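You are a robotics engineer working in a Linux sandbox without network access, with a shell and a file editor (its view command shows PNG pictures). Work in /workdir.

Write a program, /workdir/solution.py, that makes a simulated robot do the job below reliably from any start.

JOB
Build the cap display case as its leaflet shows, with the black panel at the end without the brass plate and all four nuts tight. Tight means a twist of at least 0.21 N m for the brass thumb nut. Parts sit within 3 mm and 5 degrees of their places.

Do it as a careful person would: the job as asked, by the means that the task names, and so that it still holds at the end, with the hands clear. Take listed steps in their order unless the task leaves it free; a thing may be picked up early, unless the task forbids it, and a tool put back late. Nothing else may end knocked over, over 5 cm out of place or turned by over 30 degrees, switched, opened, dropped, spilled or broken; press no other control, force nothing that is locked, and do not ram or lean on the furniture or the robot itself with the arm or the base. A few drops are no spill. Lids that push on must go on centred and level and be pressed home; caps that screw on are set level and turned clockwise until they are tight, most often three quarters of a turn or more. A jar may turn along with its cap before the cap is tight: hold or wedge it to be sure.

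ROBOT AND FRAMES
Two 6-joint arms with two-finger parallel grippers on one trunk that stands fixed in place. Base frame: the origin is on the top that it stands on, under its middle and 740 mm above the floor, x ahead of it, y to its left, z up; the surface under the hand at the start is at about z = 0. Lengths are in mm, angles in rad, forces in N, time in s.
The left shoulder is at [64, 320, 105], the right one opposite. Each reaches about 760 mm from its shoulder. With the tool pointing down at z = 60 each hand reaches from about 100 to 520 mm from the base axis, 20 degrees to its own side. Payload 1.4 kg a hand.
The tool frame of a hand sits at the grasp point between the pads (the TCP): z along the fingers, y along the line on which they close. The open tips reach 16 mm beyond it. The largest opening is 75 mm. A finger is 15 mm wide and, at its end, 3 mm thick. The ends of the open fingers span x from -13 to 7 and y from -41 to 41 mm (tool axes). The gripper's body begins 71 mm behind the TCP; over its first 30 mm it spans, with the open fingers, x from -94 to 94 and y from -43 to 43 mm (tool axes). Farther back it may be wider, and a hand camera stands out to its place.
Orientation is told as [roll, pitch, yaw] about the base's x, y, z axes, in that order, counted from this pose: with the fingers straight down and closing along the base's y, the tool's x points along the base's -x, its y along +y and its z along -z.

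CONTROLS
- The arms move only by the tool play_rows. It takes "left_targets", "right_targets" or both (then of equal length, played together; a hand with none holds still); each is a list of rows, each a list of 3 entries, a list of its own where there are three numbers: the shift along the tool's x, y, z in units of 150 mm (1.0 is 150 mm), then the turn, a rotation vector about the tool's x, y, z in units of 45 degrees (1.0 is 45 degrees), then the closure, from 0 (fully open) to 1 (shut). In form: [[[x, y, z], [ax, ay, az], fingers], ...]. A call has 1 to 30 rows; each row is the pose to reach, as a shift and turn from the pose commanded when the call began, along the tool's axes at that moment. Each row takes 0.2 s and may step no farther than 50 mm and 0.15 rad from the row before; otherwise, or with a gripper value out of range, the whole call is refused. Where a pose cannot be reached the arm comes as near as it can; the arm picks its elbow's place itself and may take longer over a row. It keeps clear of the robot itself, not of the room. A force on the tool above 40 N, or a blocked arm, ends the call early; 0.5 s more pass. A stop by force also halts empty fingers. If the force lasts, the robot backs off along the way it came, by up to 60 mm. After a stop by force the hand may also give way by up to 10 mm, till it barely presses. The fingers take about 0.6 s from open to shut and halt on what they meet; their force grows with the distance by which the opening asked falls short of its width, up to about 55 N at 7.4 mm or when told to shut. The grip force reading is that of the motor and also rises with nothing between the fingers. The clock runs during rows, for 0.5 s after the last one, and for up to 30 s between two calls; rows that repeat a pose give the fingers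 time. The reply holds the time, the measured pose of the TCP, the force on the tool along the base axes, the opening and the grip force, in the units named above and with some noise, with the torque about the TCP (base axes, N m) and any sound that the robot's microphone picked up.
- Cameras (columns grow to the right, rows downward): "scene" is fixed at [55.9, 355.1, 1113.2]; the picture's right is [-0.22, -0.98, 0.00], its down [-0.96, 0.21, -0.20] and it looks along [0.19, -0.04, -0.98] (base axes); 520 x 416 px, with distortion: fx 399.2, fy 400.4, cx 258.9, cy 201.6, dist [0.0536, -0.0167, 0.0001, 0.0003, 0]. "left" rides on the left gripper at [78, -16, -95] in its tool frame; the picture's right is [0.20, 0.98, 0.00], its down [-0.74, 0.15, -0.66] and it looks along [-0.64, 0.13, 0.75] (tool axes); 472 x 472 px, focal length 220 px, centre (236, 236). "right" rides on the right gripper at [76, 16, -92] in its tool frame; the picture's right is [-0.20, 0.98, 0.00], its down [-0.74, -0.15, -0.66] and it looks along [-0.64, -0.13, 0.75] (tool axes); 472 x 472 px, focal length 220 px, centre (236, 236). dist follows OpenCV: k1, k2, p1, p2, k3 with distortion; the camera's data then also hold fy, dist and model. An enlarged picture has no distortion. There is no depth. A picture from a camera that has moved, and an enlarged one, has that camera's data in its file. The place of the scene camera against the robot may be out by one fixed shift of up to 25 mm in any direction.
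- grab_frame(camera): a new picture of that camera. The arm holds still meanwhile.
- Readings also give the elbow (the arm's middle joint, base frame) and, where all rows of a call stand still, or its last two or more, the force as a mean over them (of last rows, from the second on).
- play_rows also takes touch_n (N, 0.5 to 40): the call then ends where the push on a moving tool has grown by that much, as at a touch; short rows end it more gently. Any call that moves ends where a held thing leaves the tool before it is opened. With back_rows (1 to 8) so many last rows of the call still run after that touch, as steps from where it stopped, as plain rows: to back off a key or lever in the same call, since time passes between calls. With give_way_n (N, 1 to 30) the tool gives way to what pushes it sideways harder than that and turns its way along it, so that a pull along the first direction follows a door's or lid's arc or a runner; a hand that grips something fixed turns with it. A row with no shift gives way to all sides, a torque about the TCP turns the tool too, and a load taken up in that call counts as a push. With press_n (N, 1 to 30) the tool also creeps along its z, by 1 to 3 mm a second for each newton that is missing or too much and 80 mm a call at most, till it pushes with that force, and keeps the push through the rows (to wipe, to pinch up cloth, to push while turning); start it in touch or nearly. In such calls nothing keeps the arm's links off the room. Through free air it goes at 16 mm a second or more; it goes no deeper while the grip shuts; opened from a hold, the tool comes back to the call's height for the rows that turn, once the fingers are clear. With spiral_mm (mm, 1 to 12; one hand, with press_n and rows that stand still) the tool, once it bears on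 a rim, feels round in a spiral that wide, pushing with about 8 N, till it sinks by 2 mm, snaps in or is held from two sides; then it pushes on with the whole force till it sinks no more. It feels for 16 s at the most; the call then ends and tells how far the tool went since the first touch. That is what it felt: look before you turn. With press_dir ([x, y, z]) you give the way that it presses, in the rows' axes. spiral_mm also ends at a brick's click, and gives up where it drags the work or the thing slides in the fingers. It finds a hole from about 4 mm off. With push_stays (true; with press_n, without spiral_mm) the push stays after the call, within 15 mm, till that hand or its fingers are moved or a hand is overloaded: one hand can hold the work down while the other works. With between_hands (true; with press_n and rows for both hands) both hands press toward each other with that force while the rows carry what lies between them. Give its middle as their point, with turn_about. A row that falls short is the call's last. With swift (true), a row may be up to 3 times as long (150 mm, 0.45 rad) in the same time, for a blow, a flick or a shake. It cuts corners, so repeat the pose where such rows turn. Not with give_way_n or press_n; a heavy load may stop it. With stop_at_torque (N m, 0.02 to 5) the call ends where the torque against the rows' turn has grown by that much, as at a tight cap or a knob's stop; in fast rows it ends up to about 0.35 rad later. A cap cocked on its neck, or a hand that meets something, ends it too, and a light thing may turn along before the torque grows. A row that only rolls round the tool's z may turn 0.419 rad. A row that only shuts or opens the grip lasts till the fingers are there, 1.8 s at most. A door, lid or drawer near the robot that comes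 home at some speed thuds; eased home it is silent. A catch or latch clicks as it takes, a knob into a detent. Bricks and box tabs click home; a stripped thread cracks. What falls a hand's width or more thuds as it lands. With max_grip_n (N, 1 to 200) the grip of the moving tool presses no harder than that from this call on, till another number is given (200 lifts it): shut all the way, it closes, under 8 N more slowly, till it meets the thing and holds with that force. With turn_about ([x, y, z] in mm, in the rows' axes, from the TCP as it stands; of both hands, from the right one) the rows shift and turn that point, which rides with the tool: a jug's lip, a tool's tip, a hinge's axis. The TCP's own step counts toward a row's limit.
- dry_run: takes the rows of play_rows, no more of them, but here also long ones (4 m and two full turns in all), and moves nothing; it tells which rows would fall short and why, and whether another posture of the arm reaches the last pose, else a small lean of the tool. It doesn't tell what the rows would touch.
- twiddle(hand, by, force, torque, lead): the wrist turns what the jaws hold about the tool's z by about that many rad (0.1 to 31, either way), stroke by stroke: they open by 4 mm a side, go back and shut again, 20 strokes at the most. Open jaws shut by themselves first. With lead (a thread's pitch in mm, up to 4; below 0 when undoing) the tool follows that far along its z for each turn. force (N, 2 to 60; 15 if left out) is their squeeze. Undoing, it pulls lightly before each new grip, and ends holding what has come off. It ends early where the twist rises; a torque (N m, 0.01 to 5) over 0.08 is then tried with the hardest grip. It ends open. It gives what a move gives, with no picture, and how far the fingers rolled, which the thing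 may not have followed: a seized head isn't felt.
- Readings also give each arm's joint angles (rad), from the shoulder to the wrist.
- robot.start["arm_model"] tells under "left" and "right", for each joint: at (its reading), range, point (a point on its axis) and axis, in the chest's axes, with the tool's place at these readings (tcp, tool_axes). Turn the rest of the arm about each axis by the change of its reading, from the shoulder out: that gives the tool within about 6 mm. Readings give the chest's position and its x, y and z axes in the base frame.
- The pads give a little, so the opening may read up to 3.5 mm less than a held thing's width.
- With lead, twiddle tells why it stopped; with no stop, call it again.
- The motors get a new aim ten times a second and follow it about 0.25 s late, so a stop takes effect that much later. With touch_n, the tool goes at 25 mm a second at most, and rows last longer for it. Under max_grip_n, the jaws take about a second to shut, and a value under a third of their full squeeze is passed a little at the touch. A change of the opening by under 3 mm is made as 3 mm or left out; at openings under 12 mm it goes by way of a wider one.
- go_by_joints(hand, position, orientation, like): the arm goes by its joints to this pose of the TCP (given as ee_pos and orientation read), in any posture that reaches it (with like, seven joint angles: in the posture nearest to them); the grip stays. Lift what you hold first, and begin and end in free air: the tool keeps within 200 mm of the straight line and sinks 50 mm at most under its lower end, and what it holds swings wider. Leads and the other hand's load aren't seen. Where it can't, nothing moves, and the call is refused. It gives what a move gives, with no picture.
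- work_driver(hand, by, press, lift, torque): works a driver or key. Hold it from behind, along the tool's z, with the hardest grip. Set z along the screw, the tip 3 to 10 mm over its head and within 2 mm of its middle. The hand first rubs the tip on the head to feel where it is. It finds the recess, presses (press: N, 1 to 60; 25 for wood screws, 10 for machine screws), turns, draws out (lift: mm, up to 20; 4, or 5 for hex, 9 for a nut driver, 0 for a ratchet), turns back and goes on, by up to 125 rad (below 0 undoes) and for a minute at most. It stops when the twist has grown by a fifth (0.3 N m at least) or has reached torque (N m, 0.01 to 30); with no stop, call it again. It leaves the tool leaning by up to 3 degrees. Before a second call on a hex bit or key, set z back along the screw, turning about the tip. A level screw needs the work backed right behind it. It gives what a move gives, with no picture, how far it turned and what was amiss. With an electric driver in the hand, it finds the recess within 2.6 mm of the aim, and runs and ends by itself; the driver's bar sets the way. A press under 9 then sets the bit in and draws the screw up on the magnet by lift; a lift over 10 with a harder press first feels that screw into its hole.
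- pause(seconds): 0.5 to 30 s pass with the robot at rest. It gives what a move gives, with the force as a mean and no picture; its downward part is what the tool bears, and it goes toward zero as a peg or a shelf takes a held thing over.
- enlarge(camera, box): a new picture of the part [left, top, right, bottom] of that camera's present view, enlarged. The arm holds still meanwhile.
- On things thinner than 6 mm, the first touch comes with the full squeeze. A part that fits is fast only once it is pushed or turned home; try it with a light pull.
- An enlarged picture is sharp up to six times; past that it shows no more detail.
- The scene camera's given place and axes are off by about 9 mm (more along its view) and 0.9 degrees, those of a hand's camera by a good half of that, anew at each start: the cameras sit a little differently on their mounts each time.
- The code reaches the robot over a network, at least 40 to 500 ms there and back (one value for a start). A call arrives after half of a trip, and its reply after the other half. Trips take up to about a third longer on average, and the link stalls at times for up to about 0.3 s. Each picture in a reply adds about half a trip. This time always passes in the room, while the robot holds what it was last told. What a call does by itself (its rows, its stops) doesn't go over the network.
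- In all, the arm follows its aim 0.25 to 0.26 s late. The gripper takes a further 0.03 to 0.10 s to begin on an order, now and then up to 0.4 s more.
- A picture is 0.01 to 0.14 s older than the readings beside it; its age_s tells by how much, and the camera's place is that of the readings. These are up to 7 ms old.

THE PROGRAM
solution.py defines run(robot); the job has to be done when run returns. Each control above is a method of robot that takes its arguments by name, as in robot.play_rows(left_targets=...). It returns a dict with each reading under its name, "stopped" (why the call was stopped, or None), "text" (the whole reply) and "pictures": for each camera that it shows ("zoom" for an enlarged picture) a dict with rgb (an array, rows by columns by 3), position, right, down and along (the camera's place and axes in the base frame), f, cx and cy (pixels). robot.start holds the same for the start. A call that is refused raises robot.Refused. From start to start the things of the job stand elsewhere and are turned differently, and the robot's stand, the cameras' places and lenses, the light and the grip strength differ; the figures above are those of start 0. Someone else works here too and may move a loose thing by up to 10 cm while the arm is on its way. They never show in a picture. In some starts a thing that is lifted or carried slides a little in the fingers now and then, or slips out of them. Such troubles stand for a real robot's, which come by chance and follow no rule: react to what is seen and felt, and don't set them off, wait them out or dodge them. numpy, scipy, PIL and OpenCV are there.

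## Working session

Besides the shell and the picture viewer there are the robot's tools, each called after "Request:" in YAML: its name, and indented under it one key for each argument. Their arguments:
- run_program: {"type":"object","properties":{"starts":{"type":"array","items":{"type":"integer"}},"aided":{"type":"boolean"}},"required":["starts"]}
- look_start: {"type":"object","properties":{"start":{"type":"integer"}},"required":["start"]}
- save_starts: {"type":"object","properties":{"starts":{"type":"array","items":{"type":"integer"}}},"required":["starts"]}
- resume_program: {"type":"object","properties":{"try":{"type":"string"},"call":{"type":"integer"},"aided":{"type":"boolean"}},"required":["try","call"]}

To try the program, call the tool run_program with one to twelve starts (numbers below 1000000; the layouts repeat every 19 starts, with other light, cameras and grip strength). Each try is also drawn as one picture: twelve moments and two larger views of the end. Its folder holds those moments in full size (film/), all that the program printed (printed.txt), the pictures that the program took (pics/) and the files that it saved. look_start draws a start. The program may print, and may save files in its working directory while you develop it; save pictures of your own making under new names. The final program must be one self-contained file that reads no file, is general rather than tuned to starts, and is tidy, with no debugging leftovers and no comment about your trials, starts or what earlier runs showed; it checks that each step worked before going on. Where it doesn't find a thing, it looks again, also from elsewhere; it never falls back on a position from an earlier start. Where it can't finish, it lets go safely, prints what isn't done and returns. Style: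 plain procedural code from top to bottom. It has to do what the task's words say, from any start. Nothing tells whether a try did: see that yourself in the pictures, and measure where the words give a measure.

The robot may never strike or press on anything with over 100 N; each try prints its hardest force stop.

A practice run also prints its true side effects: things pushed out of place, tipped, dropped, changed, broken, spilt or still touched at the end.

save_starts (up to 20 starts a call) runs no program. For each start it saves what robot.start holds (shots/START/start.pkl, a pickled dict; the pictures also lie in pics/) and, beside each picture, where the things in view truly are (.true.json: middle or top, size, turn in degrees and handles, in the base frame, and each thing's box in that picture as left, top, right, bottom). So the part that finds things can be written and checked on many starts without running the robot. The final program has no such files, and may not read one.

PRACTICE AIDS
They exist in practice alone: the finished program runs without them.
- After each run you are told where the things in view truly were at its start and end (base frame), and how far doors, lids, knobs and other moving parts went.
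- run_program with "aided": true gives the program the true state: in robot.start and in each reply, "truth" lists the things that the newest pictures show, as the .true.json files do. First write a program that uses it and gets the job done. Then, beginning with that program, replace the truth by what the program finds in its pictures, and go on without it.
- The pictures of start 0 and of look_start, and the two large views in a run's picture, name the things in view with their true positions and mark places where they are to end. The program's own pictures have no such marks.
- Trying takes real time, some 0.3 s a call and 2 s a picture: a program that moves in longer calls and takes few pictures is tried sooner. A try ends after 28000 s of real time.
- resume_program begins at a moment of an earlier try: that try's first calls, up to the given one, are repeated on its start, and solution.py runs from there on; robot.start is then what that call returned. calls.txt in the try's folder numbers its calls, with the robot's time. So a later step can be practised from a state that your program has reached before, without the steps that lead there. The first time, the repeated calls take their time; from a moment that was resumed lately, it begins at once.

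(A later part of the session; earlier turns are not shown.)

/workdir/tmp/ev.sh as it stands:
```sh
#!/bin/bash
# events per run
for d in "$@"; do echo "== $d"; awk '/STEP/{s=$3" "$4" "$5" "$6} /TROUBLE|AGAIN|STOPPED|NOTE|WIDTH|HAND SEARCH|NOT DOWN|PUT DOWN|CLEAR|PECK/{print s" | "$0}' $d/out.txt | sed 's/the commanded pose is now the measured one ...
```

Request:
run_program:
  starts: [38,39,45,47,52,48,42,46,49,50,44,41]
  aided: false

```text
start 38: the program ran to its end; ended at 3780 s after 1946 calls; force stops 0; side effects: none; picture: runs/032_start38/film.png
truly, at the start (base frame, mm): case plinth middle [320.0, 211.0, 79.0], turned -90.0 degrees; slotted post middle [209.0, 619.0, 76.0], turned -90.0 degrees; slotted post middle [273.0, 619.0, 76.0], turned -90.0 degrees; slotted post middle [209.0, 555.0, 76.0], turned -90.0 degrees; slotted post middle [273.0, 555.0, 76.0], turned -90.0 degrees; short panel middle [287.0, 362.0, 67.0], turned -6.0 degrees; back panel middle [293.0, 400.0, 67.0], turned -6.0 degrees; long panel middle [296.0, 438.0, 67.0], turned -6.0 degrees; long panel middle [300.0, 476.0, 67.0], turned -6.0 degrees; cap block middle [422.0, 610.0, 41.0], turned -149.0 degrees; case lid middle [343.0, -39.0, 14.0], turned -89.0 degrees; brass thumb nut middle [228.0, -262.0, 7.0], turned 114.0 degrees; brass thumb nut middle [343.0, -258.0, 7.0], turned 48.0 degrees; brass thumb nut middle [566.0, -202.0, 7.0], turned -19.0 degrees; brass thumb nut middle [438.0, -247.0, 7.0], turned -150.0 degrees; button tin middle [388.0, -425.0, 13.0], turned -90.0 degrees
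truly, at the end (base frame, mm): case plinth middle [304.0, 100.0, 79.0], turned -78.0 degrees; slotted post middle [468.0, 34.0, 80.0], turned -78.0 degrees; slotted post middle [183.0, -27.0, 80.0], turned -167.0 degrees; slotted post middle [142.0, 166.0, 80.0], turned -168.0 degrees; slotted post middle [427.0, 226.0, 80.0], turned -78.0 degrees; short panel middle [162.0, 70.0, 84.0], turned -78.0 degrees; back panel middle [447.0, 131.0, 84.0], turned -78.0 degrees; long panel middle [325.0, 4.0, 84.0], turned 12.0 degrees; long panel middle [284.0, 195.0, 84.0], turned 12.0 degrees; cap block middle [338.0, 108.0, 65.0], turned 73.0 degrees; case lid middle [305.0, 100.0, 158.0], turned -78.0 degrees; brass thumb nut middle [182.0, -26.0, 154.0], turned 71.0 degrees; brass thumb nut middle [141.0, 165.0, 154.0], turned 26.0 degrees; brass thumb nut middle [427.0, 226.0, 154.0], turned -18.0 degrees; brass thumb nut middle [468.0, 34.0, 154.0], turned 180.0 degrees; thimble middle [235.0, -425.0, 11.0], turned -90.0 degrees
The case is built and its four nuts are tight.
calls 1946 real 2714

start 39: the program ran to its end; ended at 3878 s after 2015 calls; force stops 0; side effects: none; picture: runs/032_start39/film.png
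truly, at the start (base frame, mm): case plinth middle [328.0, 215.0, 79.0], turned -89.0 degrees; slotted post middle [220.0, 635.0, 76.0], turned -103.0 degrees; slotted post middle [281.0, 613.0, 76.0], turned -111.0 degrees; slotted post middle [198.0, 576.0, 76.0], turned -111.0 degrees; slotted post middle [258.0, 553.0, 76.0], turned -111.0 degrees; short panel middle [338.0, 368.0, 68.0], turned -5.0 degrees; back panel middle [341.0, 406.0, 68.0], turned -5.0 degrees; long panel middle [344.0, 444.0, 68.0], turned -5.0 degrees; long panel middle [348.0, 482.0, 68.0], turned -5.0 degrees; cap block middle [436.0, 589.0, 41.0], turned -87.0 degrees; case lid middle [340.0, -69.0, 14.0], turned -87.0 degrees; brass thumb nut middle [125.0, -197.0, 7.0], turned -10.0 degrees; brass thumb nut middle [178.0, -245.0, 7.0], turned 161.0 degrees; brass thumb nut middle [446.0, -306.0, 7.0], turned 87.0 degrees; brass thumb nut middle [497.0, -305.0, 7.0], turned 12.0 degrees; button tin middle [388.0, -425.0, 13.0], turned -90.0 degrees
truly, at the end (base frame, mm): case plinth middle [295.0, 104.0, 79.0], turned -77.0 degrees; slotted post middle [174.0, -23.0, 80.0], turned 103.0 degrees; slotted post middle [416.0, 232.0, 80.0], turned -165.0 degrees; slotted post middle [460.0, 41.0, 80.0], turned 103.0 degrees; slotted post middle [132.0, 168.0, 80.0], turned -169.0 degrees; short panel middle [152.0, 73.0, 84.0], turned -77.0 degrees; back panel middle [438.0, 137.0, 84.0], turned -77.0 degrees; long panel middle [316.0, 8.0, 84.0], turned 12.0 degrees; long panel middle [274.0, 200.0, 84.0], turned 13.0 degrees; cap block middle [330.0, 111.0, 65.0], turned -78.0 degrees; case lid middle [296.0, 105.0, 158.0], turned -78.0 degrees; brass thumb nut middle [416.0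, 232.0, 154.0], turned 93.0 degrees; brass thumb nut middle [175.0, -23.0, 154.0], turned 123.0 degrees; brass thumb nut middle [132.0, 168.0, 154.0], turned 70.0 degrees; brass thumb nut middle [460.0, 41.0, 154.0], turned -6.0 degrees; thimble middle [235.0, -425.0, 11.0], turned -90.0 degrees
The case is built and its four nuts are tight.
calls 2015 real 2916

start 45: the program ran to its end; ended at 3625 s after 2189 calls; force stops 0; side effects: none; picture: runs/032_start45/film.png
truly, at the start (base frame, mm): case plinth middle [333.0, 198.0, 79.0], turned -91.0 degrees; slotted post middle [217.0, 629.0, 76.0], turned -71.0 degrees; slotted post middle [277.0, 650.0, 76.0], turned -71.0 degrees; slotted post middle [237.0, 569.0, 76.0], turned -71.0 degrees; slotted post middle [298.0, 590.0, 76.0], turned -71.0 degrees; short panel middle [285.0, 362.0, 68.0], turned 9.0 degrees; back panel middle [279.0, 399.0, 68.0], turned 9.0 degrees; long panel middle [274.0, 437.0, 68.0], turned 9.0 degrees; long panel middle [268.0, 474.0, 68.0], turned 9.0 degrees; cap block middle [551.0, 614.0, 41.0], turned 73.0 degrees; case lid middle [355.0, -55.0, 14.0], turned -90.0 degrees; brass thumb nut middle [127.0, -173.0, 7.0], turned -16.0 degrees; brass thumb nut middle [243.0, -233.0, 7.0], turned 14.0 degrees; brass thumb nut middle [341.0, -272.0, 7.0], turned 23.0 degrees; brass thumb nut middle [501.0, -227.0, 7.0], turned 118.0 degrees; button tin middle [388.0, -425.0, 13.0], turned -90.0 degrees
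truly, at the end (base frame, mm): case plinth middle [287.0, 95.0, 79.0], turned -77.0 degrees; slotted post middle [124.0, 159.0, 80.0], turned -167.0 degrees; slotted post middle [408.0, 223.0, 80.0], turned -76.0 degrees; slotted post middle [452.0, 32.0, 80.0], turned -167.0 degrees; slotted post middle [167.0, -33.0, 80.0], turned -166.0 degrees; short panel middle [145.0, 64.0, 84.0], turned -77.0 degrees; back panel middle [431.0, 128.0, 84.0], turned -77.0 degrees; long panel middle [308.0, -1.0, 84.0], turned 13.0 degrees; long panel middle [266.0, 191.0, 84.0], turned 13.0 degrees; cap block middle [321.0, 102.0, 65.0], turned 88.0 degrees; case lid middle [288.0, 94.0, 158.0], turned -77.0 degrees; brass thumb nut middle [408.0, 223.0, 154.0], turned 122.0 degrees; brass thumb nut middle [167.0, -33.0, 154.0], turned -21.0 degrees; brass thumb nut middle [452.0, 32.0, 154.0], turned -10.0 degrees; brass thumb nut middle [123.0, 158.0, 154.0], turned 65.0 degrees; thimble middle [235.0, -425.0, 11.0], turned -90.0 degrees
The case is built and its four nuts are tight.
calls 2189 real 2704

start 47: the program ran to its end; ended at 3361 s after 2082 calls; force stops 0; side effects: none; picture: runs/032_start47/film.png
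truly, at the start (base frame, mm): case plinth middle [332.0, 215.0, 79.0], turned -89.0 degrees; slotted post middle [302.0, 639.0, 76.0], turned -102.0 degrees; slotted post middle [364.0, 626.0, 76.0], turned -102.0 degrees; slotted post middle [289.0, 576.0, 76.0], turned -102.0 degrees; slotted post middle [351.0, 563.0, 76.0], turned -102.0 degrees; short panel middle [315.0, 374.0, 68.0], turned 0.0 degrees; back panel middle [315.0, 412.0, 68.0], turned 0.0 degrees; long panel middle [315.0, 450.0, 68.0], turned 0.0 degrees; long panel middle [315.0, 488.0, 68.0], turned 0.0 degrees; cap block middle [526.0, 604.0, 41.0], turned 16.0 degrees; case lid middle [341.0, -66.0, 14.0], turned -90.0 degrees; brass thumb nut middle [244.0, -225.0, 7.0], turned 1.0 degrees; brass thumb nut middle [383.0, -239.0, 7.0], turned 63.0 degrees; brass thumb nut middle [320.0, -326.0, 7.0], turned -29.0 degrees; brass thumb nut middle [519.0, -227.0, 7.0], turned 102.0 degrees; post holder middle [327.0, 601.0, 14.0], turned -102.0 degrees
truly, at the end (base frame, mm): case plinth middle [320.0, 102.0, 79.0], turned -78.0 degrees; slotted post middle [157.0, 167.0, 80.0], turned -167.0 degrees; slotted post middle [199.0, -25.0, 80.0], turned -166.0 degrees; slotted post middle [484.0, 38.0, 80.0], turned -78.0 degrees; slotted post middle [442.0, 229.0, 80.0], turned -77.0 degrees; short panel middle [178.0, 71.0, 84.0], turned -78.0 degrees; back panel middle [463.0, 134.0, 84.0], turned -77.0 degrees; long panel middle [341.0, 6.0, 84.0], turned 12.0 degrees; long panel middle [300.0, 198.0, 84.0], turned 12.0 degrees; cap block middle [355.0, 109.0, 65.0], turned -162.0 degrees; case lid middle [321.0, 102.0, 158.0], turned -78.0 degrees; brass thumb nut middle [484.0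, 38.0, 154.0], turned -71.0 degrees; brass thumb nut middle [442.0, 229.0, 154.0], turned -66.0 degrees; brass thumb nut middle [199.0, -25.0, 154.0], turned -64.0 degrees; brass thumb nut middle [156.0, 166.0, 154.0], turned 72.0 degrees; thimble middle [235.0, -425.0, 11.0], turned -90.0 degrees
The case is built and its four nuts are tight.
calls 2082 real 2593

start 52: the program ran to its end; ended at 3060 s after 1585 calls; force stops 0; side effects: none; picture: runs/032_start52/film.png
truly, at the start (base frame, mm): case plinth middle [324.0, 225.0, 79.0], turned -91.0 degrees; slotted post middle [264.0, 624.0, 76.0], turned -104.0 degrees; slotted post middle [327.0, 609.0, 76.0], turned -104.0 degrees; slotted post middle [249.0, 562.0, 76.0], turned -104.0 degrees; slotted post middle [311.0, 547.0, 76.0], turned -104.0 degrees; short panel middle [355.0, 373.0, 68.0], turned 0.0 degrees; back panel middle [355.0, 411.0, 68.0], turned 0.0 degrees; long panel middle [355.0, 449.0, 68.0], turned 0.0 degrees; long panel middle [355.0, 487.0, 68.0], turned 0.0 degrees; cap block middle [439.0, 587.0, 41.0], turned 91.0 degrees; case lid middle [338.0, -42.0, 14.0], turned -95.0 degrees; brass thumb nut middle [284.0, -330.0, 7.0], turned -23.0 degrees; brass thumb nut middle [330.0, -252.0, 7.0], turned 173.0 degrees; brass thumb nut middle [397.0, -229.0, 7.0], turned -159.0 degrees; brass thumb nut middle [528.0, -324.0, 7.0], turned 150.0 degrees; post holder middle [288.0, 586.0, 14.0], turned -104.0 degrees
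truly, at the end (base frame, mm): case plinth middle [311.0, 106.0, 79.0], turned -78.0 degrees; slotted post middle [255.0, 668.0, 11.0], turned 75.0 degrees; slotted post middle [327.0, 609.0, 76.0], turned -104.0 degrees; slotted post middle [474.0, 41.0, 80.0], turned -78.0 degrees; slotted post middle [312.0, 547.0, 76.0], turned -104.0 degrees; short panel middle [355.0, 373.0, 68.0], turned 0.0 degrees; back panel middle [355.0, 411.0, 68.0], turned 0.0 degrees; long panel middle [355.0, 449.0, 68.0], turned 0.0 degrees; long panel middle [355.0, 487.0, 68.0], turned 0.0 degrees; cap block middle [347.0, 113.0, 65.0], turned -19.0 degrees; case lid middle [367.0, -159.0, 14.0], turned -84.0 degrees; brass thumb nut middle [313.0, -213.0, 10.0], turned -14.0 degrees; brass thumb nut middle [302.0, -117.0, 10.0], turned 179.0 degrees; brass thumb nut middle [431.0, -199.0, 10.0], turned -152.0 degrees; brass thumb nut middle [421.0, -104.0, 10.0], turned 154.0 degrees; thimble middle [235.0, -425.0, 11.0], turned -90.0 degrees
Not done: post 2, post 3, post 4, the short panel, the black panel, long panel 1, long panel 2, the lid, finding the closed case, nut 1, nut 2, nut 3, nut 4; the post is not to be seen.
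calls 1585 real 1723

start 48: the program ran to its end; ended at 3951 s after 2241 calls; force stops 0; side effects: none; picture: runs/032_start48/film.png
truly, at the start (base frame, mm): case plinth middle [340.0, 208.0, 79.0], turned -89.0 degrees; slotted post middle [181.0, 619.0, 76.0], turned -97.0 degrees; slotted post middle [244.0, 611.0, 76.0], turned -97.0 degrees; slotted post middle [173.0, 556.0, 76.0], turned -97.0 degrees; slotted post middle [237.0, 548.0, 76.0], turned -97.0 degrees; short panel middle [355.0, 373.0, 68.0], turned 0.0 degrees; back panel middle [355.0, 411.0, 68.0], turned 0.0 degrees; long panel middle [355.0, 449.0, 68.0], turned 0.0 degrees; long panel middle [355.0, 487.0, 68.0], turned 0.0 degrees; cap block middle [602.0, 535.0, 41.0], turned -148.0 degrees; case lid middle [342.0, -45.0, 14.0], turned -88.0 degrees; brass thumb nut middle [129.0, -101.0, 7.0], turned -132.0 degrees; brass thumb nut middle [251.0, -211.0, 7.0], turned -138.0 degrees; brass thumb nut middle [360.0, -229.0, 7.0], turned 163.0 degrees; brass thumb nut middle [508.0, -211.0, 7.0], turned 86.0 degrees; button tin middle [388.0, -425.0, 13.0], turned -90.0 degrees
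truly, at the end (base frame, mm): case plinth middle [287.0, 96.0, 79.0], turned -79.0 degrees; slotted post middle [413.0, 219.0, 80.0], turned -170.0 degrees; slotted post middle [162.0, -27.0, 80.0], turned -169.0 degrees; slotted post middle [449.0, 26.0, 80.0], turned 101.0 degrees; slotted post middle [126.0, 166.0, 80.0], turned -172.0 degrees; short panel middle [143.0, 70.0, 84.0], turned -79.0 degrees; back panel middle [431.0, 123.0, 84.0], turned -79.0 degrees; long panel middle [306.0, -1.0, 84.0], turned 10.0 degrees; long panel middle [269.0, 192.0, 84.0], turned 11.0 degrees; cap block middle [322.0, 103.0, 65.0], turned 178.0 degrees; case lid middle [288.0, 96.0, 158.0], turned -80.0 degrees; brass thumb nut middle [413.0, 219.0, 154.0], turned -59.0 degrees; brass thumb nut middle [162.0, -27.0, 154.0], turned -167.0 degrees; brass thumb nut middle [126.0, 166.0, 154.0], turned 110.0 degrees; brass thumb nut middle [449.0, 26.0, 154.0], turned 37.0 degrees; thimble middle [235.0, -425.0, 11.0], turned -90.0 degrees
The case is built and its four nuts are tight.
calls 2241 real 3011

start 42: the program ran to its end; ended at 4445 s after 2406 calls; force stops 0; side effects: none; picture: runs/032_start42/film.png
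truly, at the start (base frame, mm): case plinth middle [313.0, 264.0, 79.0], turned -92.0 degrees; slotted post middle [176.0, 698.0, 76.0], turned -88.0 degrees; slotted post middle [240.0, 701.0, 76.0], turned -88.0 degrees; slotted post middle [178.0, 634.0, 76.0], turned -88.0 degrees; slotted post middle [242.0, 637.0, 76.0], turned -88.0 degrees; short panel middle [403.0, 432.0, 68.0], turned -3.0 degrees; back panel middle [407.0, 469.0, 67.0], turned -3.0 degrees; long panel middle [409.0, 508.0, 68.0], turned -3.0 degrees; long panel middle [411.0, 545.0, 68.0], turned -3.0 degrees; cap block middle [584.0, 654.0, 41.0], turned 173.0 degrees; case lid middle [316.0, -4.0, 14.0], turned -95.0 degrees; brass thumb nut middle [261.0, -182.0, 7.0], turned 7.0 degrees; brass thumb nut middle [413.0, -275.0, 7.0], turned 17.0 degrees; brass thumb nut middle [354.0, -166.0, 7.0], turned -147.0 degrees; brass thumb nut middle [506.0, -193.0, 7.0], turned 23.0 degrees; button tin middle [388.0, -375.0, 13.0], turned -90.0 degrees
truly, at the end (base frame, mm): case plinth middle [286.0, 94.0, 79.0], turned -79.0 degrees; slotted post middle [124.0, 161.0, 80.0], turned 101.0 degrees; slotted post middle [163.0, -30.0, 80.0], turned -167.0 degrees; slotted post middle [450.0, 27.0, 80.0], turned 102.0 degrees; slotted post middle [410.0, 219.0, 80.0], turned -78.0 degrees; short panel middle [144.0, 65.0, 84.0], turned -79.0 degrees; back panel middle [430.0, 123.0, 84.0], turned -78.0 degrees; long panel middle [306.0, -2.0, 84.0], turned 11.0 degrees; long panel middle [267.0, 190.0, 84.0], turned 11.0 degrees; cap block middle [320.0, 100.0, 65.0], turned -174.0 degrees; case lid middle [288.0, 93.0, 158.0], turned -79.0 degrees; brass thumb nut middle [163.0,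 -30.0, 154.0], turned -20.0 degrees; brass thumb nut middle [449.0, 27.0, 154.0], turned -14.0 degrees; brass thumb nut middle [124.0, 162.0, 154.0], turned -156.0 degrees; brass thumb nut middle [411.0, 219.0, 154.0], turned 32.0 degrees; cotton reel middle [235.0, -450.0, 21.0], turned 90.0 degrees
The case is built and its four nuts are tight.
calls 2406 real 3178

start 46: the program ran to its end; ended at 3448 s after 2055 calls; force stops 0; side effects: none; picture: runs/032_start46/film.png
truly, at the start (base frame, mm): case plinth middle [348.0, 262.0, 79.0], turned -89.0 degrees; slotted post middle [149.0, 686.0, 76.0], turned -90.0 degrees; slotted post middle [213.0, 686.0, 76.0], turned -90.0 degrees; slotted post middle [149.0, 622.0, 76.0], turned -90.0 degrees; slotted post middle [213.0, 622.0, 76.0], turned -90.0 degrees; short panel middle [267.0, 423.0, 68.0], turned -1.0 degrees; back panel middle [268.0, 461.0, 68.0], turned -1.0 degrees; long panel middle [269.0, 499.0, 68.0], turned -1.0 degrees; long panel middle [270.0, 537.0, 68.0], turned -1.0 degrees; cap block middle [381.0, 663.0, 41.0], turned -32.0 degrees; case lid middle [321.0, -7.0, 14.0], turned -88.0 degrees; brass thumb nut middle [247.0, -200.0, 7.0], turned -2.0 degrees; brass thumb nut middle [445.0, -204.0, 7.0], turned -166.0 degrees; brass thumb nut middle [354.0, -211.0, 7.0], turned 78.0 degrees; brass thumb nut middle [462.0, -277.0, 7.0], turned 8.0 degrees; button tin middle [388.0, -375.0, 13.0], turned -90.0 degrees
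truly, at the end (base frame, mm): case plinth middle [314.0, 101.0, 79.0], turned -76.0 degrees; slotted post middle [433.0, 232.0, 80.0], turned -166.0 degrees; slotted post middle [149.0, 161.0, 80.0], turned -164.0 degrees; slotted post middle [197.0, -29.0, 80.0], turned 104.0 degrees; slotted post middle [480.0, 42.0, 80.0], turned -165.0 degrees; short panel middle [173.0, 67.0, 84.0], turned -76.0 degrees; back panel middle [456.0, 137.0, 84.0], turned -76.0 degrees; long panel middle [338.0, 6.0, 84.0], turned 14.0 degrees; long panel middle [292.0, 196.0, 84.0], turned 14.0 degrees; cap block middle [349.0, 110.0, 65.0], turned -154.0 degrees; case lid middle [315.0, 101.0, 158.0], turned -76.0 degrees; brass thumb nut middle [432.0, 232.0, 154.0], turned -12.0 degrees; brass thumb nut middle [149.0, 161.0, 154.0], turned 157.0 degrees; brass thumb nut middle [197.0, -29.0, 154.0], turned 44.0 degrees; brass thumb nut middle [480.0, 42.0, 154.0], turned 17.0 degrees; cotton reel middle [295.0, -450.0, 21.0], turned 90.0 degrees
The case is built and its four nuts are tight.
calls 2055 real 2548

start 49: the program ran to its end; ended at 3262 s after 2030 calls; force stops 0; side effects: none; picture: runs/032_start49/film.png
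truly, at the start (base frame, mm): case plinth middle [339.0, 157.0, 79.0], turned -92.0 degrees; slotted post middle [186.0, 575.0, 76.0], turned -91.0 degrees; slotted post middle [185.0, 511.0, 76.0], turned -91.0 degrees; slotted post middle [249.0, 511.0, 76.0], turned -91.0 degrees; short panel middle [307.0, 316.0, 67.0], turned 1.0 degrees; back panel middle [306.0, 348.0, 68.0], turned 1.0 degrees; long panel middle [306.0, 386.0, 68.0], turned 1.0 degrees; long panel middle [305.0, 424.0, 68.0], turned 1.0 degrees; cap block middle [402.0, 558.0, 41.0], turned 79.0 degrees; case lid middle [303.0, -107.0, 14.0], turned -93.0 degrees; brass thumb nut middle [248.0, -322.0, 7.0], turned 23.0 degrees; brass thumb nut middle [268.0, -267.0, 7.0], turned 108.0 degrees; brass thumb nut middle [351.0, -283.0, 7.0], turned 93.0 degrees; brass thumb nut middle [513.0, -262.0, 7.0], turned -65.0 degrees; panel holder middle [306.0, 369.0, 14.0], turned -89.0 degrees; button tin middle [388.0, -475.0, 13.0], turned -90.0 degrees
truly, at the end (base frame, mm): case plinth middle [308.0, 95.0, 79.0], turned -78.0 degrees; slotted post middle [186.0, -32.0, 80.0], turned -167.0 degrees; slotted post middle [431.0, 221.0, 80.0], turned -77.0 degrees; slotted post middle [473.0, 29.0, 80.0], turned -168.0 degrees; slotted post middle [146.0, 160.0, 80.0], turned -169.0 degrees; short panel middle [166.0, 64.0, 84.0], turned -78.0 degrees; back panel middle [452.0, 126.0, 84.0], turned -78.0 degrees; long panel middle [329.0, -1.0, 84.0], turned 12.0 degrees; long panel middle [288.0, 190.0, 84.0], turned 12.0 degrees; cap block middle [343.0, 101.0, 65.0], turned 47.0 degrees; case lid middle [310.0, 95.0, 158.0], turned -78.0 degrees; brass thumb nut middle [431.0, 221.0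, 154.0], turned 25.0 degrees; brass thumb nut middle [187.0, -32.0, 154.0], turned 68.0 degrees; brass thumb nut middle [472.0, 30.0, 154.0], turned 51.0 degrees; brass thumb nut middle [146.0, 160.0, 154.0], turned -50.0 degrees; thimble middle [235.0, -475.0, 11.0], turned -90.0 degrees
The case is built and its four nuts are tight.
calls 2030 real 2507

start 50: the program ran to its end; ended at 3771 s after 1955 calls; force stops 0; side effects: none; picture: runs/032_start50/film.png
truly, at the start (base frame, mm): case plinth middle [344.0, 214.0, 79.0], turned -91.0 degrees; slotted post middle [146.0, 609.0, 76.0], turned -85.0 degrees; slotted post middle [210.0, 615.0, 76.0], turned -85.0 degrees; slotted post middle [152.0, 545.0, 76.0], turned -85.0 degrees; slotted post middle [216.0, 551.0, 76.0], turned -85.0 degrees; short panel middle [263.0, 373.0, 68.0], turned 0.0 degrees; back panel middle [263.0, 411.0, 68.0], turned 0.0 degrees; long panel middle [263.0, 449.0, 68.0], turned 0.0 degrees; long panel middle [264.0, 487.0, 68.0], turned 0.0 degrees; cap block middle [535.0, 551.0, 41.0], turned 25.0 degrees; case lid middle [307.0, -54.0, 14.0], turned -85.0 degrees; brass thumb nut middle [218.0, -300.0, 7.0], turned -153.0 degrees; brass thumb nut middle [278.0, -297.0, 7.0], turned 139.0 degrees; brass thumb nut middle [511.0, -137.0, 7.0], turned -4.0 degrees; brass thumb nut middle [388.0, -235.0, 7.0], turned 134.0 degrees; post holder middle [181.0, 580.0, 14.0], turned -85.0 degrees
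truly, at the end (base frame, mm): case plinth middle [298.0, 99.0, 79.0], turned -77.0 degrees; slotted post middle [178.0, -29.0, 80.0], turned 103.0 degrees; slotted post middle [419.0, 227.0, 80.0], turned -78.0 degrees; slotted post middle [462.0, 36.0, 80.0], turned -168.0 degrees; slotted post middle [134.0, 162.0, 80.0], turned -167.0 degrees; short panel middle [155.0, 67.0, 84.0], turned -77.0 degrees; back panel middle [441.0, 132.0, 84.0], turned -77.0 degrees; long panel middle [320.0, 3.0, 84.0], turned 13.0 degrees; long panel middle [276.0, 195.0, 84.0], turned 13.0 degrees; cap block middle [332.0, 107.0, 65.0], turned 40.0 degrees; case lid middle [299.0, 99.0, 158.0], turned -78.0 degrees; brass thumb nut middle [420.0, 227.0, 154.0], turned -166.0 degrees; brass thumb nut middle [178.0, -28.0, 154.0], turned 103.0 degrees; brass thumb nut middle [463.0, 36.0, 154.0], turned -34.0 degrees; brass thumb nut middle [135.0, 163.0, 154.0], turned 107.0 degrees; thimble middle [235.0, -425.0, 11.0], turned -90.0 degrees
The case is built and its four nuts are tight.
calls 1955 real 2790

start 44: the program ran to its end; ended at 3619 s after 1958 calls; force stops 0; side effects: none; picture: runs/032_start44/film.png
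truly, at the start (base frame, mm): case plinth middle [344.0, 209.0, 79.0], turned -90.0 degrees; slotted post middle [222.0, 646.0, 76.0], turned -118.0 degrees; slotted post middle [279.0, 616.0, 76.0], turned -118.0 degrees; slotted post middle [192.0, 589.0, 76.0], turned -118.0 degrees; slotted post middle [249.0, 560.0, 76.0], turned -118.0 degrees; short panel middle [299.0, 372.0, 68.0], turned -10.0 degrees; back panel middle [305.0, 409.0, 68.0], turned -10.0 degrees; long panel middle [312.0, 447.0, 68.0], turned -10.0 degrees; long panel middle [319.0, 484.0, 68.0], turned -10.0 degrees; cap block middle [582.0, 513.0, 41.0], turned 123.0 degrees; case lid middle [333.0, -84.0, 14.0], turned -100.0 degrees; brass thumb nut middle [262.0, -259.0, 7.0], turned -144.0 degrees; brass thumb nut middle [359.0, -260.0, 7.0], turned -90.0 degrees; brass thumb nut middle [370.0, -329.0, 7.0], turned 161.0 degrees; brass thumb nut middle [437.0, -272.0, 7.0], turned 115.0 degrees; button tin middle [388.0, -425.0, 13.0], turned -90.0 degrees
truly, at the end (base frame, mm): case plinth middle [300.0, 104.0, 79.0], turned -77.0 degrees; slotted post middle [422.0, 231.0, 80.0], turned -168.0 degrees; slotted post middle [179.0, -24.0, 80.0], turned 103.0 degrees; slotted post middle [464.0, 40.0, 80.0], turned 103.0 degrees; slotted post middle [137.0, 168.0, 80.0], turned -167.0 degrees; short panel middle [157.0, 73.0, 84.0], turned -78.0 degrees; back panel middle [443.0, 136.0, 84.0], turned -78.0 degrees; long panel middle [321.0, 8.0, 84.0], turned 12.0 degrees; long panel middle [280.0, 199.0, 84.0], turned 13.0 degrees; cap block middle [334.0, 112.0, 65.0], turned -15.0 degrees; case lid middle [300.0, 103.0, 158.0], turned -78.0 degrees; brass thumb nut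 middle [179.0, -23.0, 154.0], turned 177.0 degrees; brass thumb nut middle [137.0, 168.0, 154.0], turned -117.0 degrees; brass thumb nut middle [422.0, 232.0, 154.0], turned -101.0 degrees; brass thumb nut middle [464.0, 40.0, 154.0], turned 77.0 degrees; thimble middle [235.0, -425.0, 11.0], turned -90.0 degrees
The case is built and its four nuts are tight.
calls 1958 real 2742

start 41: the program ran to its end; ended at 3532 s after 1990 calls; force stops 0; side effects: none; picture: runs/032_start41/film.png
truly, at the start (base frame, mm): case plinth middle [332.0, 221.0, 79.0], turned -88.0 degrees; slotted post middle [143.0, 631.0, 76.0], turned -104.0 degrees; slotted post middle [205.0, 615.0, 76.0], turned -104.0 degrees; slotted post middle [128.0, 569.0, 76.0], turned -104.0 degrees; slotted post middle [190.0, 553.0, 76.0], turned -104.0 degrees; short panel middle [350.0, 376.0, 68.0], turned 3.0 degrees; back panel middle [348.0, 414.0, 68.0], turned 3.0 degrees; long panel middle [346.0, 452.0, 68.0], turned 3.0 degrees; long panel middle [344.0, 490.0, 68.0], turned 3.0 degrees; cap block middle [369.0, 616.0, 41.0], turned -65.0 degrees; case lid middle [336.0, -40.0, 14.0], turned -89.0 degrees; brass thumb nut middle [266.0, -344.0, 7.0], turned -29.0 degrees; brass thumb nut middle [247.0, -203.0, 7.0], turned 135.0 degrees; brass thumb nut middle [315.0, -238.0, 7.0], turned 91.0 degrees; brass thumb nut middle [564.0, -258.0, 7.0], turned -128.0 degrees; post holder middle [166.0, 592.0, 14.0], turned -104.0 degrees
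truly, at the end (base frame, mm): case plinth middle [297.0, 96.0, 79.0], turned -77.0 degrees; slotted post middle [419.0, 224.0, 80.0], turned -167.0 degrees; slotted post middle [177.0, -31.0, 80.0], turned 103.0 degrees; slotted post middle [462.0, 32.0, 80.0], turned 103.0 degrees; slotted post middle [134.0, 159.0, 80.0], turned 103.0 degrees; short panel middle [156.0, 64.0, 84.0], turned -77.0 degrees; back panel middle [440.0, 128.0, 84.0], turned -77.0 degrees; long panel middle [319.0, 0.0, 84.0], turned 12.0 degrees; long panel middle [275.0, 192.0, 84.0], turned 13.0 degrees; cap block middle [332.0, 104.0, 65.0], turned -173.0 degrees; case lid middle [297.0, 96.0, 158.0], turned -78.0 degrees; brass thumb nut middle [134.0, 160.0, 154.0], turned -66.0 degrees; brass thumb nut middle [462.0, 32.0, 154.0], turned 101.0 degrees; brass thumb nut middle [177.0, -31.0, 154.0], turned 38.0 degrees; brass thumb nut middle [419.0, 223.0, 154.0], turned -132.0 degrees; thimble middle [235.0, -425.0, 11.0], turned -90.0 degrees
The case is built and its four nuts are tight.
calls 1990 real 2657
```

```bash
cd /workdir; tmp/ev.sh runs/032_* | cut -c1-200 | head -300
```

```text
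== runs/032_start38
== runs/032_start39
14 the lid  | [1331] PECK (-0.3, 0)
== runs/032_start41
7 post 2  | [901] NOT DOWN
== runs/032_start42
7 post 2  | [945] NOTE left hand out of reach, approached as far as the arm can row 15 (row 15: joint 4 at its end (1 is at the shoulder); short by 4.0 mm and 0.035 rad)
7 post 2  | [947] PECK (-0.3, 0)
7 post 2  | [960] NOTE left hand out of reach, approached as far as the arm can row 3 (row 3: the arm would meet the robot's body; short by 4.0 mm and 0.0 rad)
7 post 2  | [961] AGAIN it does not go down
7 post 2  | [981] NOTE left hand out of reach, approached as far as the arm can row 16 (row 16: joint 4 at its end (1 is at the shoulder); short by 3.0 mm and 0.017 rad)
7 post 2  | [983] PECK (-0.3, 0)
7 post 2  | [997] NOTE left hand out of reach, approached as far as the arm can row 2 (row 2: the arm would meet the robot's body; short by 4.0 mm and 0.0 rad)
7 post 2  | [999] NOTE left hand out of reach, approached as far as the arm can row 1 (row 1: the arm would meet the robot's body; short by 4.0 mm and 0.017 rad)
7 post 2  | [1001] NOTE left hand out of reach, approached as far as the arm can row 3 (row 3: the arm would meet the robot's body; short by 4.0 mm and 0.0 rad)
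7 post 2  | [1003] NOTE left hand out of reach, approached as far as the arm can row 1 (row 1: the arm would meet the robot's body; short by 10.0 mm and 0.035 rad)
7 post 2  | [1005] NOTE left hand out of reach, approached as far as the arm can row 2 (row 2: the arm would meet the robot's body; short by 3.0 mm and 0.0 rad)
7 post 2  | [1007] NOTE left hand out of reach, approached as far as the arm can row 1 (row 1: the arm would meet the robot's body; short by 12.0 mm and 0.035 rad)
7 post 2  | [1009] NOTE left hand out of reach, approached as far as the arm can row 2 (row 2: the arm would meet the robot's body; short by 3.0 mm and 0.0 rad)
7 post 2  | [1011] NOTE left hand out of reach, approached as far as the arm can row 1 (row 1: the arm would meet the robot's body; short by 13.0 mm and 0.035 rad)
7 post 2  | [1013] NOTE left hand out of reach, approached as far as the arm can row 2 (row 2: the arm would meet the robot's body; short by 3.0 mm and 0.0 rad)
7 post 2  | [1015] NOTE left hand out of reach, approached as far as the arm can row 1 (row 1: the arm would meet the robot's body; short by 12.0 mm and 0.052 rad)
7 post 2  | [1017] NOTE left hand out of reach, approached as far as the arm can row 3 (row 3: the arm would meet the robot's body; short by 6.0 mm and 0.0 rad)
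7 post 2  | [1018] AGAIN it does not go down
7 post 2  | [1045] NOTE left hand out of reach, approached as far as the arm can row 3 (row 3: the arm would meet the robot's body; short by 3.0 mm and 0.0 rad)
7 post 2  | [1047] NOTE left hand out of reach, approached as far as the arm can row 2 (row 2: the arm would meet the robot's body; short by 5.0 mm and 0.0 rad)
7 post 2  | [1049] NOTE left hand out of reach, approached as far as the arm can row 1 (row 1: the arm would meet the robot's body; short by 12.0 mm and 0.052 rad)
7 post 2  | [1051] NOTE left hand out of reach, approached as far as the arm can row 2 (row 2: the arm would meet the robot's body; short by 5.0 mm and 0.0 rad)
7 post 2  | [1053] NOTE left hand out of reach, approached as far as the arm can row 1 (row 1: the arm would meet the robot's body; short by 12.0 mm and 0.052 rad)
7 post 2  | [1055] NOTE left hand out of reach, approached as far as the arm can row 2 (row 2: the arm would meet the robot's body; short by 5.0 mm and 0.0 rad)
7 post 2  | [1057] NOTE left hand out of reach, approached as far as the arm can row 1 (row 1: the arm would meet the robot's body; short by 13.0 mm and 0.035 rad)
7 post 2  | [1059] NOTE left hand out of reach, approached as far as the arm can row 2 (row 2: the arm would meet the robot's body; short by 6.0 mm and 0.0 rad)
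7 post 2  | [1061] NOTE left hand out of reach, approached as far as the arm can row 1 (row 1: the arm would meet the robot's body; short by 13.0 mm and 0.035 rad)
7 post 2  | [1063] NOTE left hand out of reach, approached as far as the arm can row 2 (row 2: the arm would meet the robot's body; short by 7.0 mm and 0.0 rad)
7 post 2  | [1065] NOTE left hand out of reach, approached as far as the arm can row 1 (row 1: the arm would meet the robot's body; short by 13.0 mm and 0.052 rad)
7 post 2  | [1067] NOTE left hand out of reach, approached as far as the arm can row 2 (row 2: the arm would meet the robot's body; short by 5.0 mm and 0.0 rad)
7 post 2  | [1068] AGAIN it does not go down
7 post 2  | [1094] NOTE left hand out of reach, approached as far as the arm can row 6 (row 6: the arm would meet the robot's body; short by 3.0 mm and 0.0 rad)
7 post 2  | [1096] NOTE left hand out of reach, approached as far as the arm can row 3 (row 3: the arm would meet the robot's body; short by 5.0 mm and 0.0 rad)
7 post 2  | [1098] NOTE left hand out of reach, approached as far as the arm can row 1 (row 1: the arm would meet the robot's body; short by 7.0 mm and 0.035 rad)
7 post 2  | [1100] NOTE left hand out of reach, approached as far as the arm can row 3 (row 3: the arm would meet the robot's body; short by 5.0 mm and 0.0 rad)
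7 post 2  | [1102] NOTE left hand out of reach, approached as far as the arm can row 1 (row 1: the arm would meet the robot's body; short by 4.0 mm and 0.017 rad)
7 post 2  | [1104] NOTE left hand out of reach, approached as far as the arm can row 3 (row 3: the arm would meet the robot's body; short by 6.0 mm and 0.0 rad)
7 post 2  | [1106] NOTE left hand out of reach, approached as far as the arm can row 1 (row 1: the arm would meet the robot's body; short by 7.0 mm and 0.035 rad)
7 post 2  | [1108] NOTE left hand out of reach, approached as far as the arm can row 3 (row 3: the arm would meet the robot's body; short by 7.0 mm and 0.0 rad)
7 post 2  | [1110] NOTE left hand out of reach, approached as far as the arm can row 1 (row 1: the arm would meet the robot's body; short by 7.0 mm and 0.035 rad)
7 post 2  | [1112] NOTE left hand out of reach, approached as far as the arm can row 3 (row 3: the arm would meet the robot's body; short by 5.0 mm and 0.0 rad)
7 post 2  | [1114] NOTE left hand out of reach, approached as far as the arm can row 3 (row 3: the arm would meet the robot's body; short by 8.0 mm and 0.0 rad)
7 post 2  | [1116] NOTE left hand out of reach, approached as far as the arm can row 1 (row 1: the arm would meet the robot's body; short by 12.0 mm and 0.052 rad)
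7 post 2  | [1118] NOTE left hand out of reach, approached as far as the arm can row 2 (row 2: the arm would meet the robot's body; short by 5.0 mm and 0.0 rad)
7 post 2  | [1119] AGAIN it does not go down
7 post 2  | [1119] TROUBLE it does not go down
7 post 2  | [1219] PECK (-0.3, 0)
== runs/032_start44
== runs/032_start45
7 post 2  | [947] NOTE left hand out of reach, approached as far as the arm can row 16 (row 16: joint 4 at its end (1 is at the shoulder); short by 4.0 mm and 0.0 rad)
19 nut 4  | [1921] STOPPED play_rows stopped in row 8 (left hand): the held thing left the tool; 
19 nut 4  | [1922] TROUBLE the arm was stopped in row 8 (left hand): the held thing left the tool; 
== runs/032_start46
17 nut 2  | [1546] STOPPED play_rows stopped in row 2 (left hand): the held thing left the tool; 
17 nut 2  | [1547] AGAIN the arm was stopped in row 2 (left hand): the held thing left the tool; 
17 nut 2  | [1547] TROUBLE the arm was stopped in row 2 (left hand): the held thing left the tool; 
== runs/032_start47
2 gathering the nuts | [500] TROUBLE the nut is no longer in its place
9 post 4  | [1049] AGAIN it has gone down beside its place
19 nut 4  | [1933] PECK (-0.3, 0)
== runs/032_start48
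2 gathering the nuts | [498] STOPPED play_rows stopped in row 6 (right hand): the held thing left the tool; 
2 gathering the nuts | [498] NOTE heard thud
2 gathering the nuts | [499] AGAIN the arm was stopped in row 6 (right hand): the held thing left the tool; 
2 gathering the nuts | [499] TROUBLE the arm was stopped in row 6 (right hand): the held thing left the tool; 
2 gathering the nuts | [502] NOTE right hand out of reach, approached as far as the arm can row 2 (row 2: joint 4 at its end (1 is at the shoulder); short by 4.0 mm and 0
2 gathering the nuts | [503] CLEAR a pose is out of reach
5 the cap block | [779] STOPPED play_rows stopped in row 6 (left hand): the held thing left the tool; 
5 the cap block | [780] AGAIN the arm was stopped in row 6 (left hand): the held thing left the tool; 
5 the cap block | [780] TROUBLE the arm was stopped in row 6 (left hand): the held thing left the tool; 
5 the cap block | [782] CLEAR a pose is out of reach
7 post 2  | [942] NOTE left hand out of reach, approached as far as the arm can row 1 (row 1: joint 4 at its end (1 is at the shoulder); short by 4.0 mm and 0.0 rad)
9 post 4  | [1081] AGAIN it has gone down beside its place
9 post 4  | [1114] AGAIN it has gone down beside its place
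9 post 4  | [1148] PECK (-0.3, 0)
17 nut 2  | [1733] PECK (-0.3, 0)
18 nut 3  | [1882] PECK (-0.3, 0)
== runs/032_start49
5 the cap block | [693] TROUBLE the cap block is no longer in its place
== runs/032_start50
== runs/032_start52
7 post 2  | [891] AGAIN something is in the way
7 post 2  | [897] AGAIN something is in the way
7 post 2  | [903] AGAIN something is in the way
7 post 2  | [909] AGAIN something is in the way
7 post 2  | [909] TROUBLE something is in the way
7 post 2  | [1274] TROUBLE the post is not to be seen
7 post 2  | [1584] TROUBLE the post is not to be seen
```

View /workdir/runs/032_start52/film.png

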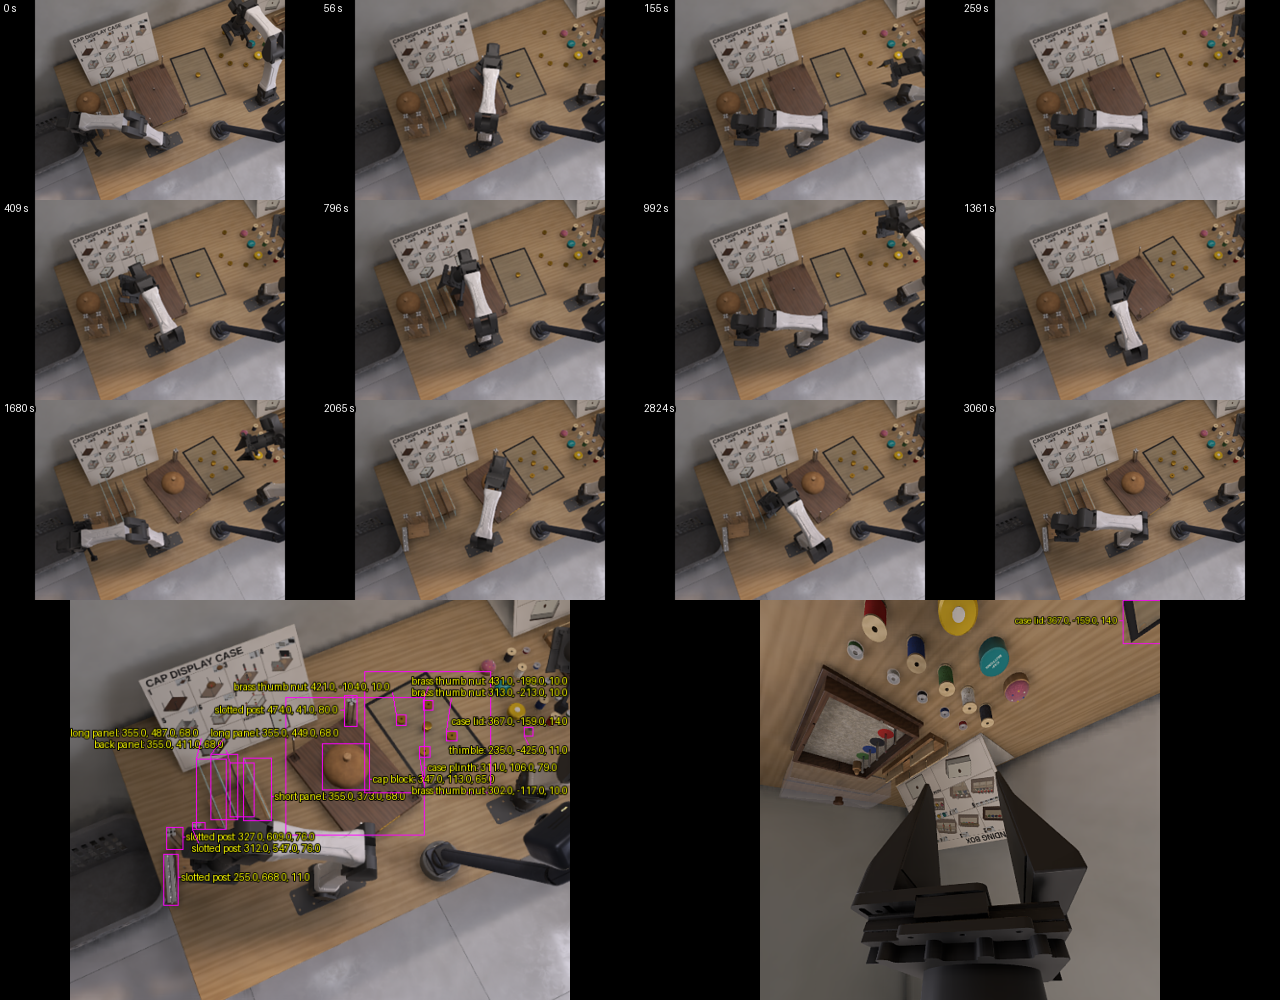

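```bash
cd /workdir; grep -n "" runs/032_start52/out.txt | awk -F'[][]' '$2>=840 && $2<=935' | cut -c1-230; sed -n '/^ *85[0-9] /,/^ *935 /p' runs/032_start52/calls.txt | cut -c1-200 | head -5
```

```text
149:[845] case_left plinth [298.8 103.5   0. ] d [-0. -0. -0.] [-0.  -0.3  0. ] yaw 11.5 lean [-0.  0.] agree 0.90 
150:[848] case_right plinth [299.2 103.3  -0.2] d [ 0.   0.  -0.1] [ 0.3 -0.5 -0.2] yaw 11.5 lean [ 0. -0.] agree 0.80 
151:[848] held post [461.9  37.6 293.6] d [ 0.1 -0.2 -0. ] [ 1.3  0.6 -1. ] yaw 11.0 lean [0.3 0.3] agree 0.70 
152:[851] lower 145.0 [[-0.2, 0.1, 145.0]] [-0.1  1.1 -0.9] 21.8
153:[852] lower 132.4 [[-0.3, -0.1, 132.4]] [ 2.2 -1.8  0.9] 21.8
154:[852] lower 132.4 [[-0.6, -0.2, 132.4]] [ 2.2 -1.8  0.9] 21.8
155:[853] lower 108.4 [[-0.1, -0.8, 108.4]] [ 2.8 -1.8  0.7] 21.8
156:[854] lower 84.2 [[-0.1, -0.7, 84.2]] [ 1.4 -0.5  0.6] 21.8
157:[855] lower 69.6 [[-0.3, -0.4, 69.6]] [ 1.3 -2.2  0.4] 21.8
158:[858] case_left plinth [300.5 105.6  -1.3] d [-0.  0.  0.] [ 2.1  1.5 -1.3] yaw 11.6 lean [0. 0.] agree 0.71 
159:[861] case_right plinth [299.4 104.6  -0.9] d [-0.1 -0.1 -0.1] [ 0.7  0.7 -0.9] yaw 11.4 lean [-0.1  0. ] agree 0.65 
160:[861] held post [459.9  35.  213.6] d [-0.1 -0.  -0.2] [-0.8 -1.6 -0.1] yaw 11.5 lean [-0.4  0.2] agree 0.63 
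161:[861] half way 2.5
162:[861] lower 69.6 [[-0.7, -2.4, 69.6]] [ 1.3 -2.2  0.4] 21.8
163:[862] lower 47.6 [[-0.3, -2.1, 47.6]] [ 1.5 -1.9 -0.8] 21.8
164:[863] lower 24.3 [[-0.0, -1.6, 24.3]] [ 0.5 -1.6 -1. ] 21.8
165:[864] lower 8.3 [[0.9, -2.0, 8.3]] [ 1.1 -1.2  1.2] 21.8
166:[865] STIR 1 [8.]
167:[866] lower 1.3 [[-2.0, -2.7, 1.3]] [ 0.8  0.4 -0.3] 21.8
168:[866] DOWN
169:[871] case_left plinth [298.7 104.8   0.2] d [-0. -0.  0.] [0.1 1.1 0.2] yaw 11.5 lean [-0.  0.] agree 0.67 
170:[871] confirm post [461.2  35.2 145.2] d [-0.2  0.1  0.1] [-0.6 -1.6  1.2] yaw 11.6 lean [0.  0.2] agree 0.60 
171:[871] CHECKPOINT 7 real 987 s
172:[871] STEP 7 post 2
173:[871] grasp post 0.05 tilt 48 [  0.   0. -44.]
174:[878] hover post [255.4 620.6 140.1] d [ 0.1  0.  -0. ] [-0.3 -0.3 -0.1] yaw -13.8 lean [ 0.2 -0.3] agree 0.58 
175:[881] gripped 21.8 [ 0.07  0.19 -0.04  1.55 -0.66  2.05]
176:[882] lifted [ 0.35 -0.71 -4.6 ] [ 0.1 -0.6 -1.2] 21.8
177:[891] MISS 4 [[ 2.01 -9.95 10.25]]
178:[891] AGAIN something is in the way
179:[897] MISS 4 [[ 1.67 -7.68 10.1 ]]
180:[897] AGAIN something is in the way
181:[903] MISS 4 [[ 3.13 -6.89 10.05]]
182:[903] AGAIN something is in the way
183:[909] MISS 4 [[ 4.   -6.96 10.08]]
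184:[909] AGAIN something is in the way
185:[909] TROUBLE something is in the way
186:[917] PUT BACK 0
187:[917] lower 44.3 [[0.2, 0.1, 44.3]] [ 0.3  0.1 -0.7] 21.8
188:[918] lower 36.6 [[1.1, -0.8, 36.6]] [-2.3  0.8  7.7] 21.8
189:[919] STIR 1 [35.71]
190:[920] lower 36.1 [[0.3, -3.9, 36.1]] [0.3 1.6 4.3] 21.8
191:[923] PUT BACK 2
192:[923] lower 46.3 [[-0.3, 0.2, 46.3]] [-0.2 -1.7 -2.2] 21.8
193:[924] lower 35.0 [[0.4, 0.4, 35.0]] [-0.9  0.7  7.8] 21.8
194:[925] lower 33.4 [[7.0, -1.2, 33.4]] [-1.9  1.5 10. ] 21.8
195:[926] STIR 1 [33.23]
196:[927] lower 20.5 [[-9.1, -3.5, 20.5]] [-0.4  0.3  1. ] 21.8
197:[934] PUT BACK -2
198:[934] lower 46.2 [[0.3, -0.2, 46.2]] [ 0.  -2.1  0. ] 21.8
199:[935] lower 25.8 [[-0.1, -0.6, 25.8]] [ 0.2  0.7 -0.4] 21.8
850 1556.0 s play_rows
851 1557.1 s play_rows
852 1559.4 s play_rows
853 1561.8 s play_rows
854 1564.3 s play_rows
```

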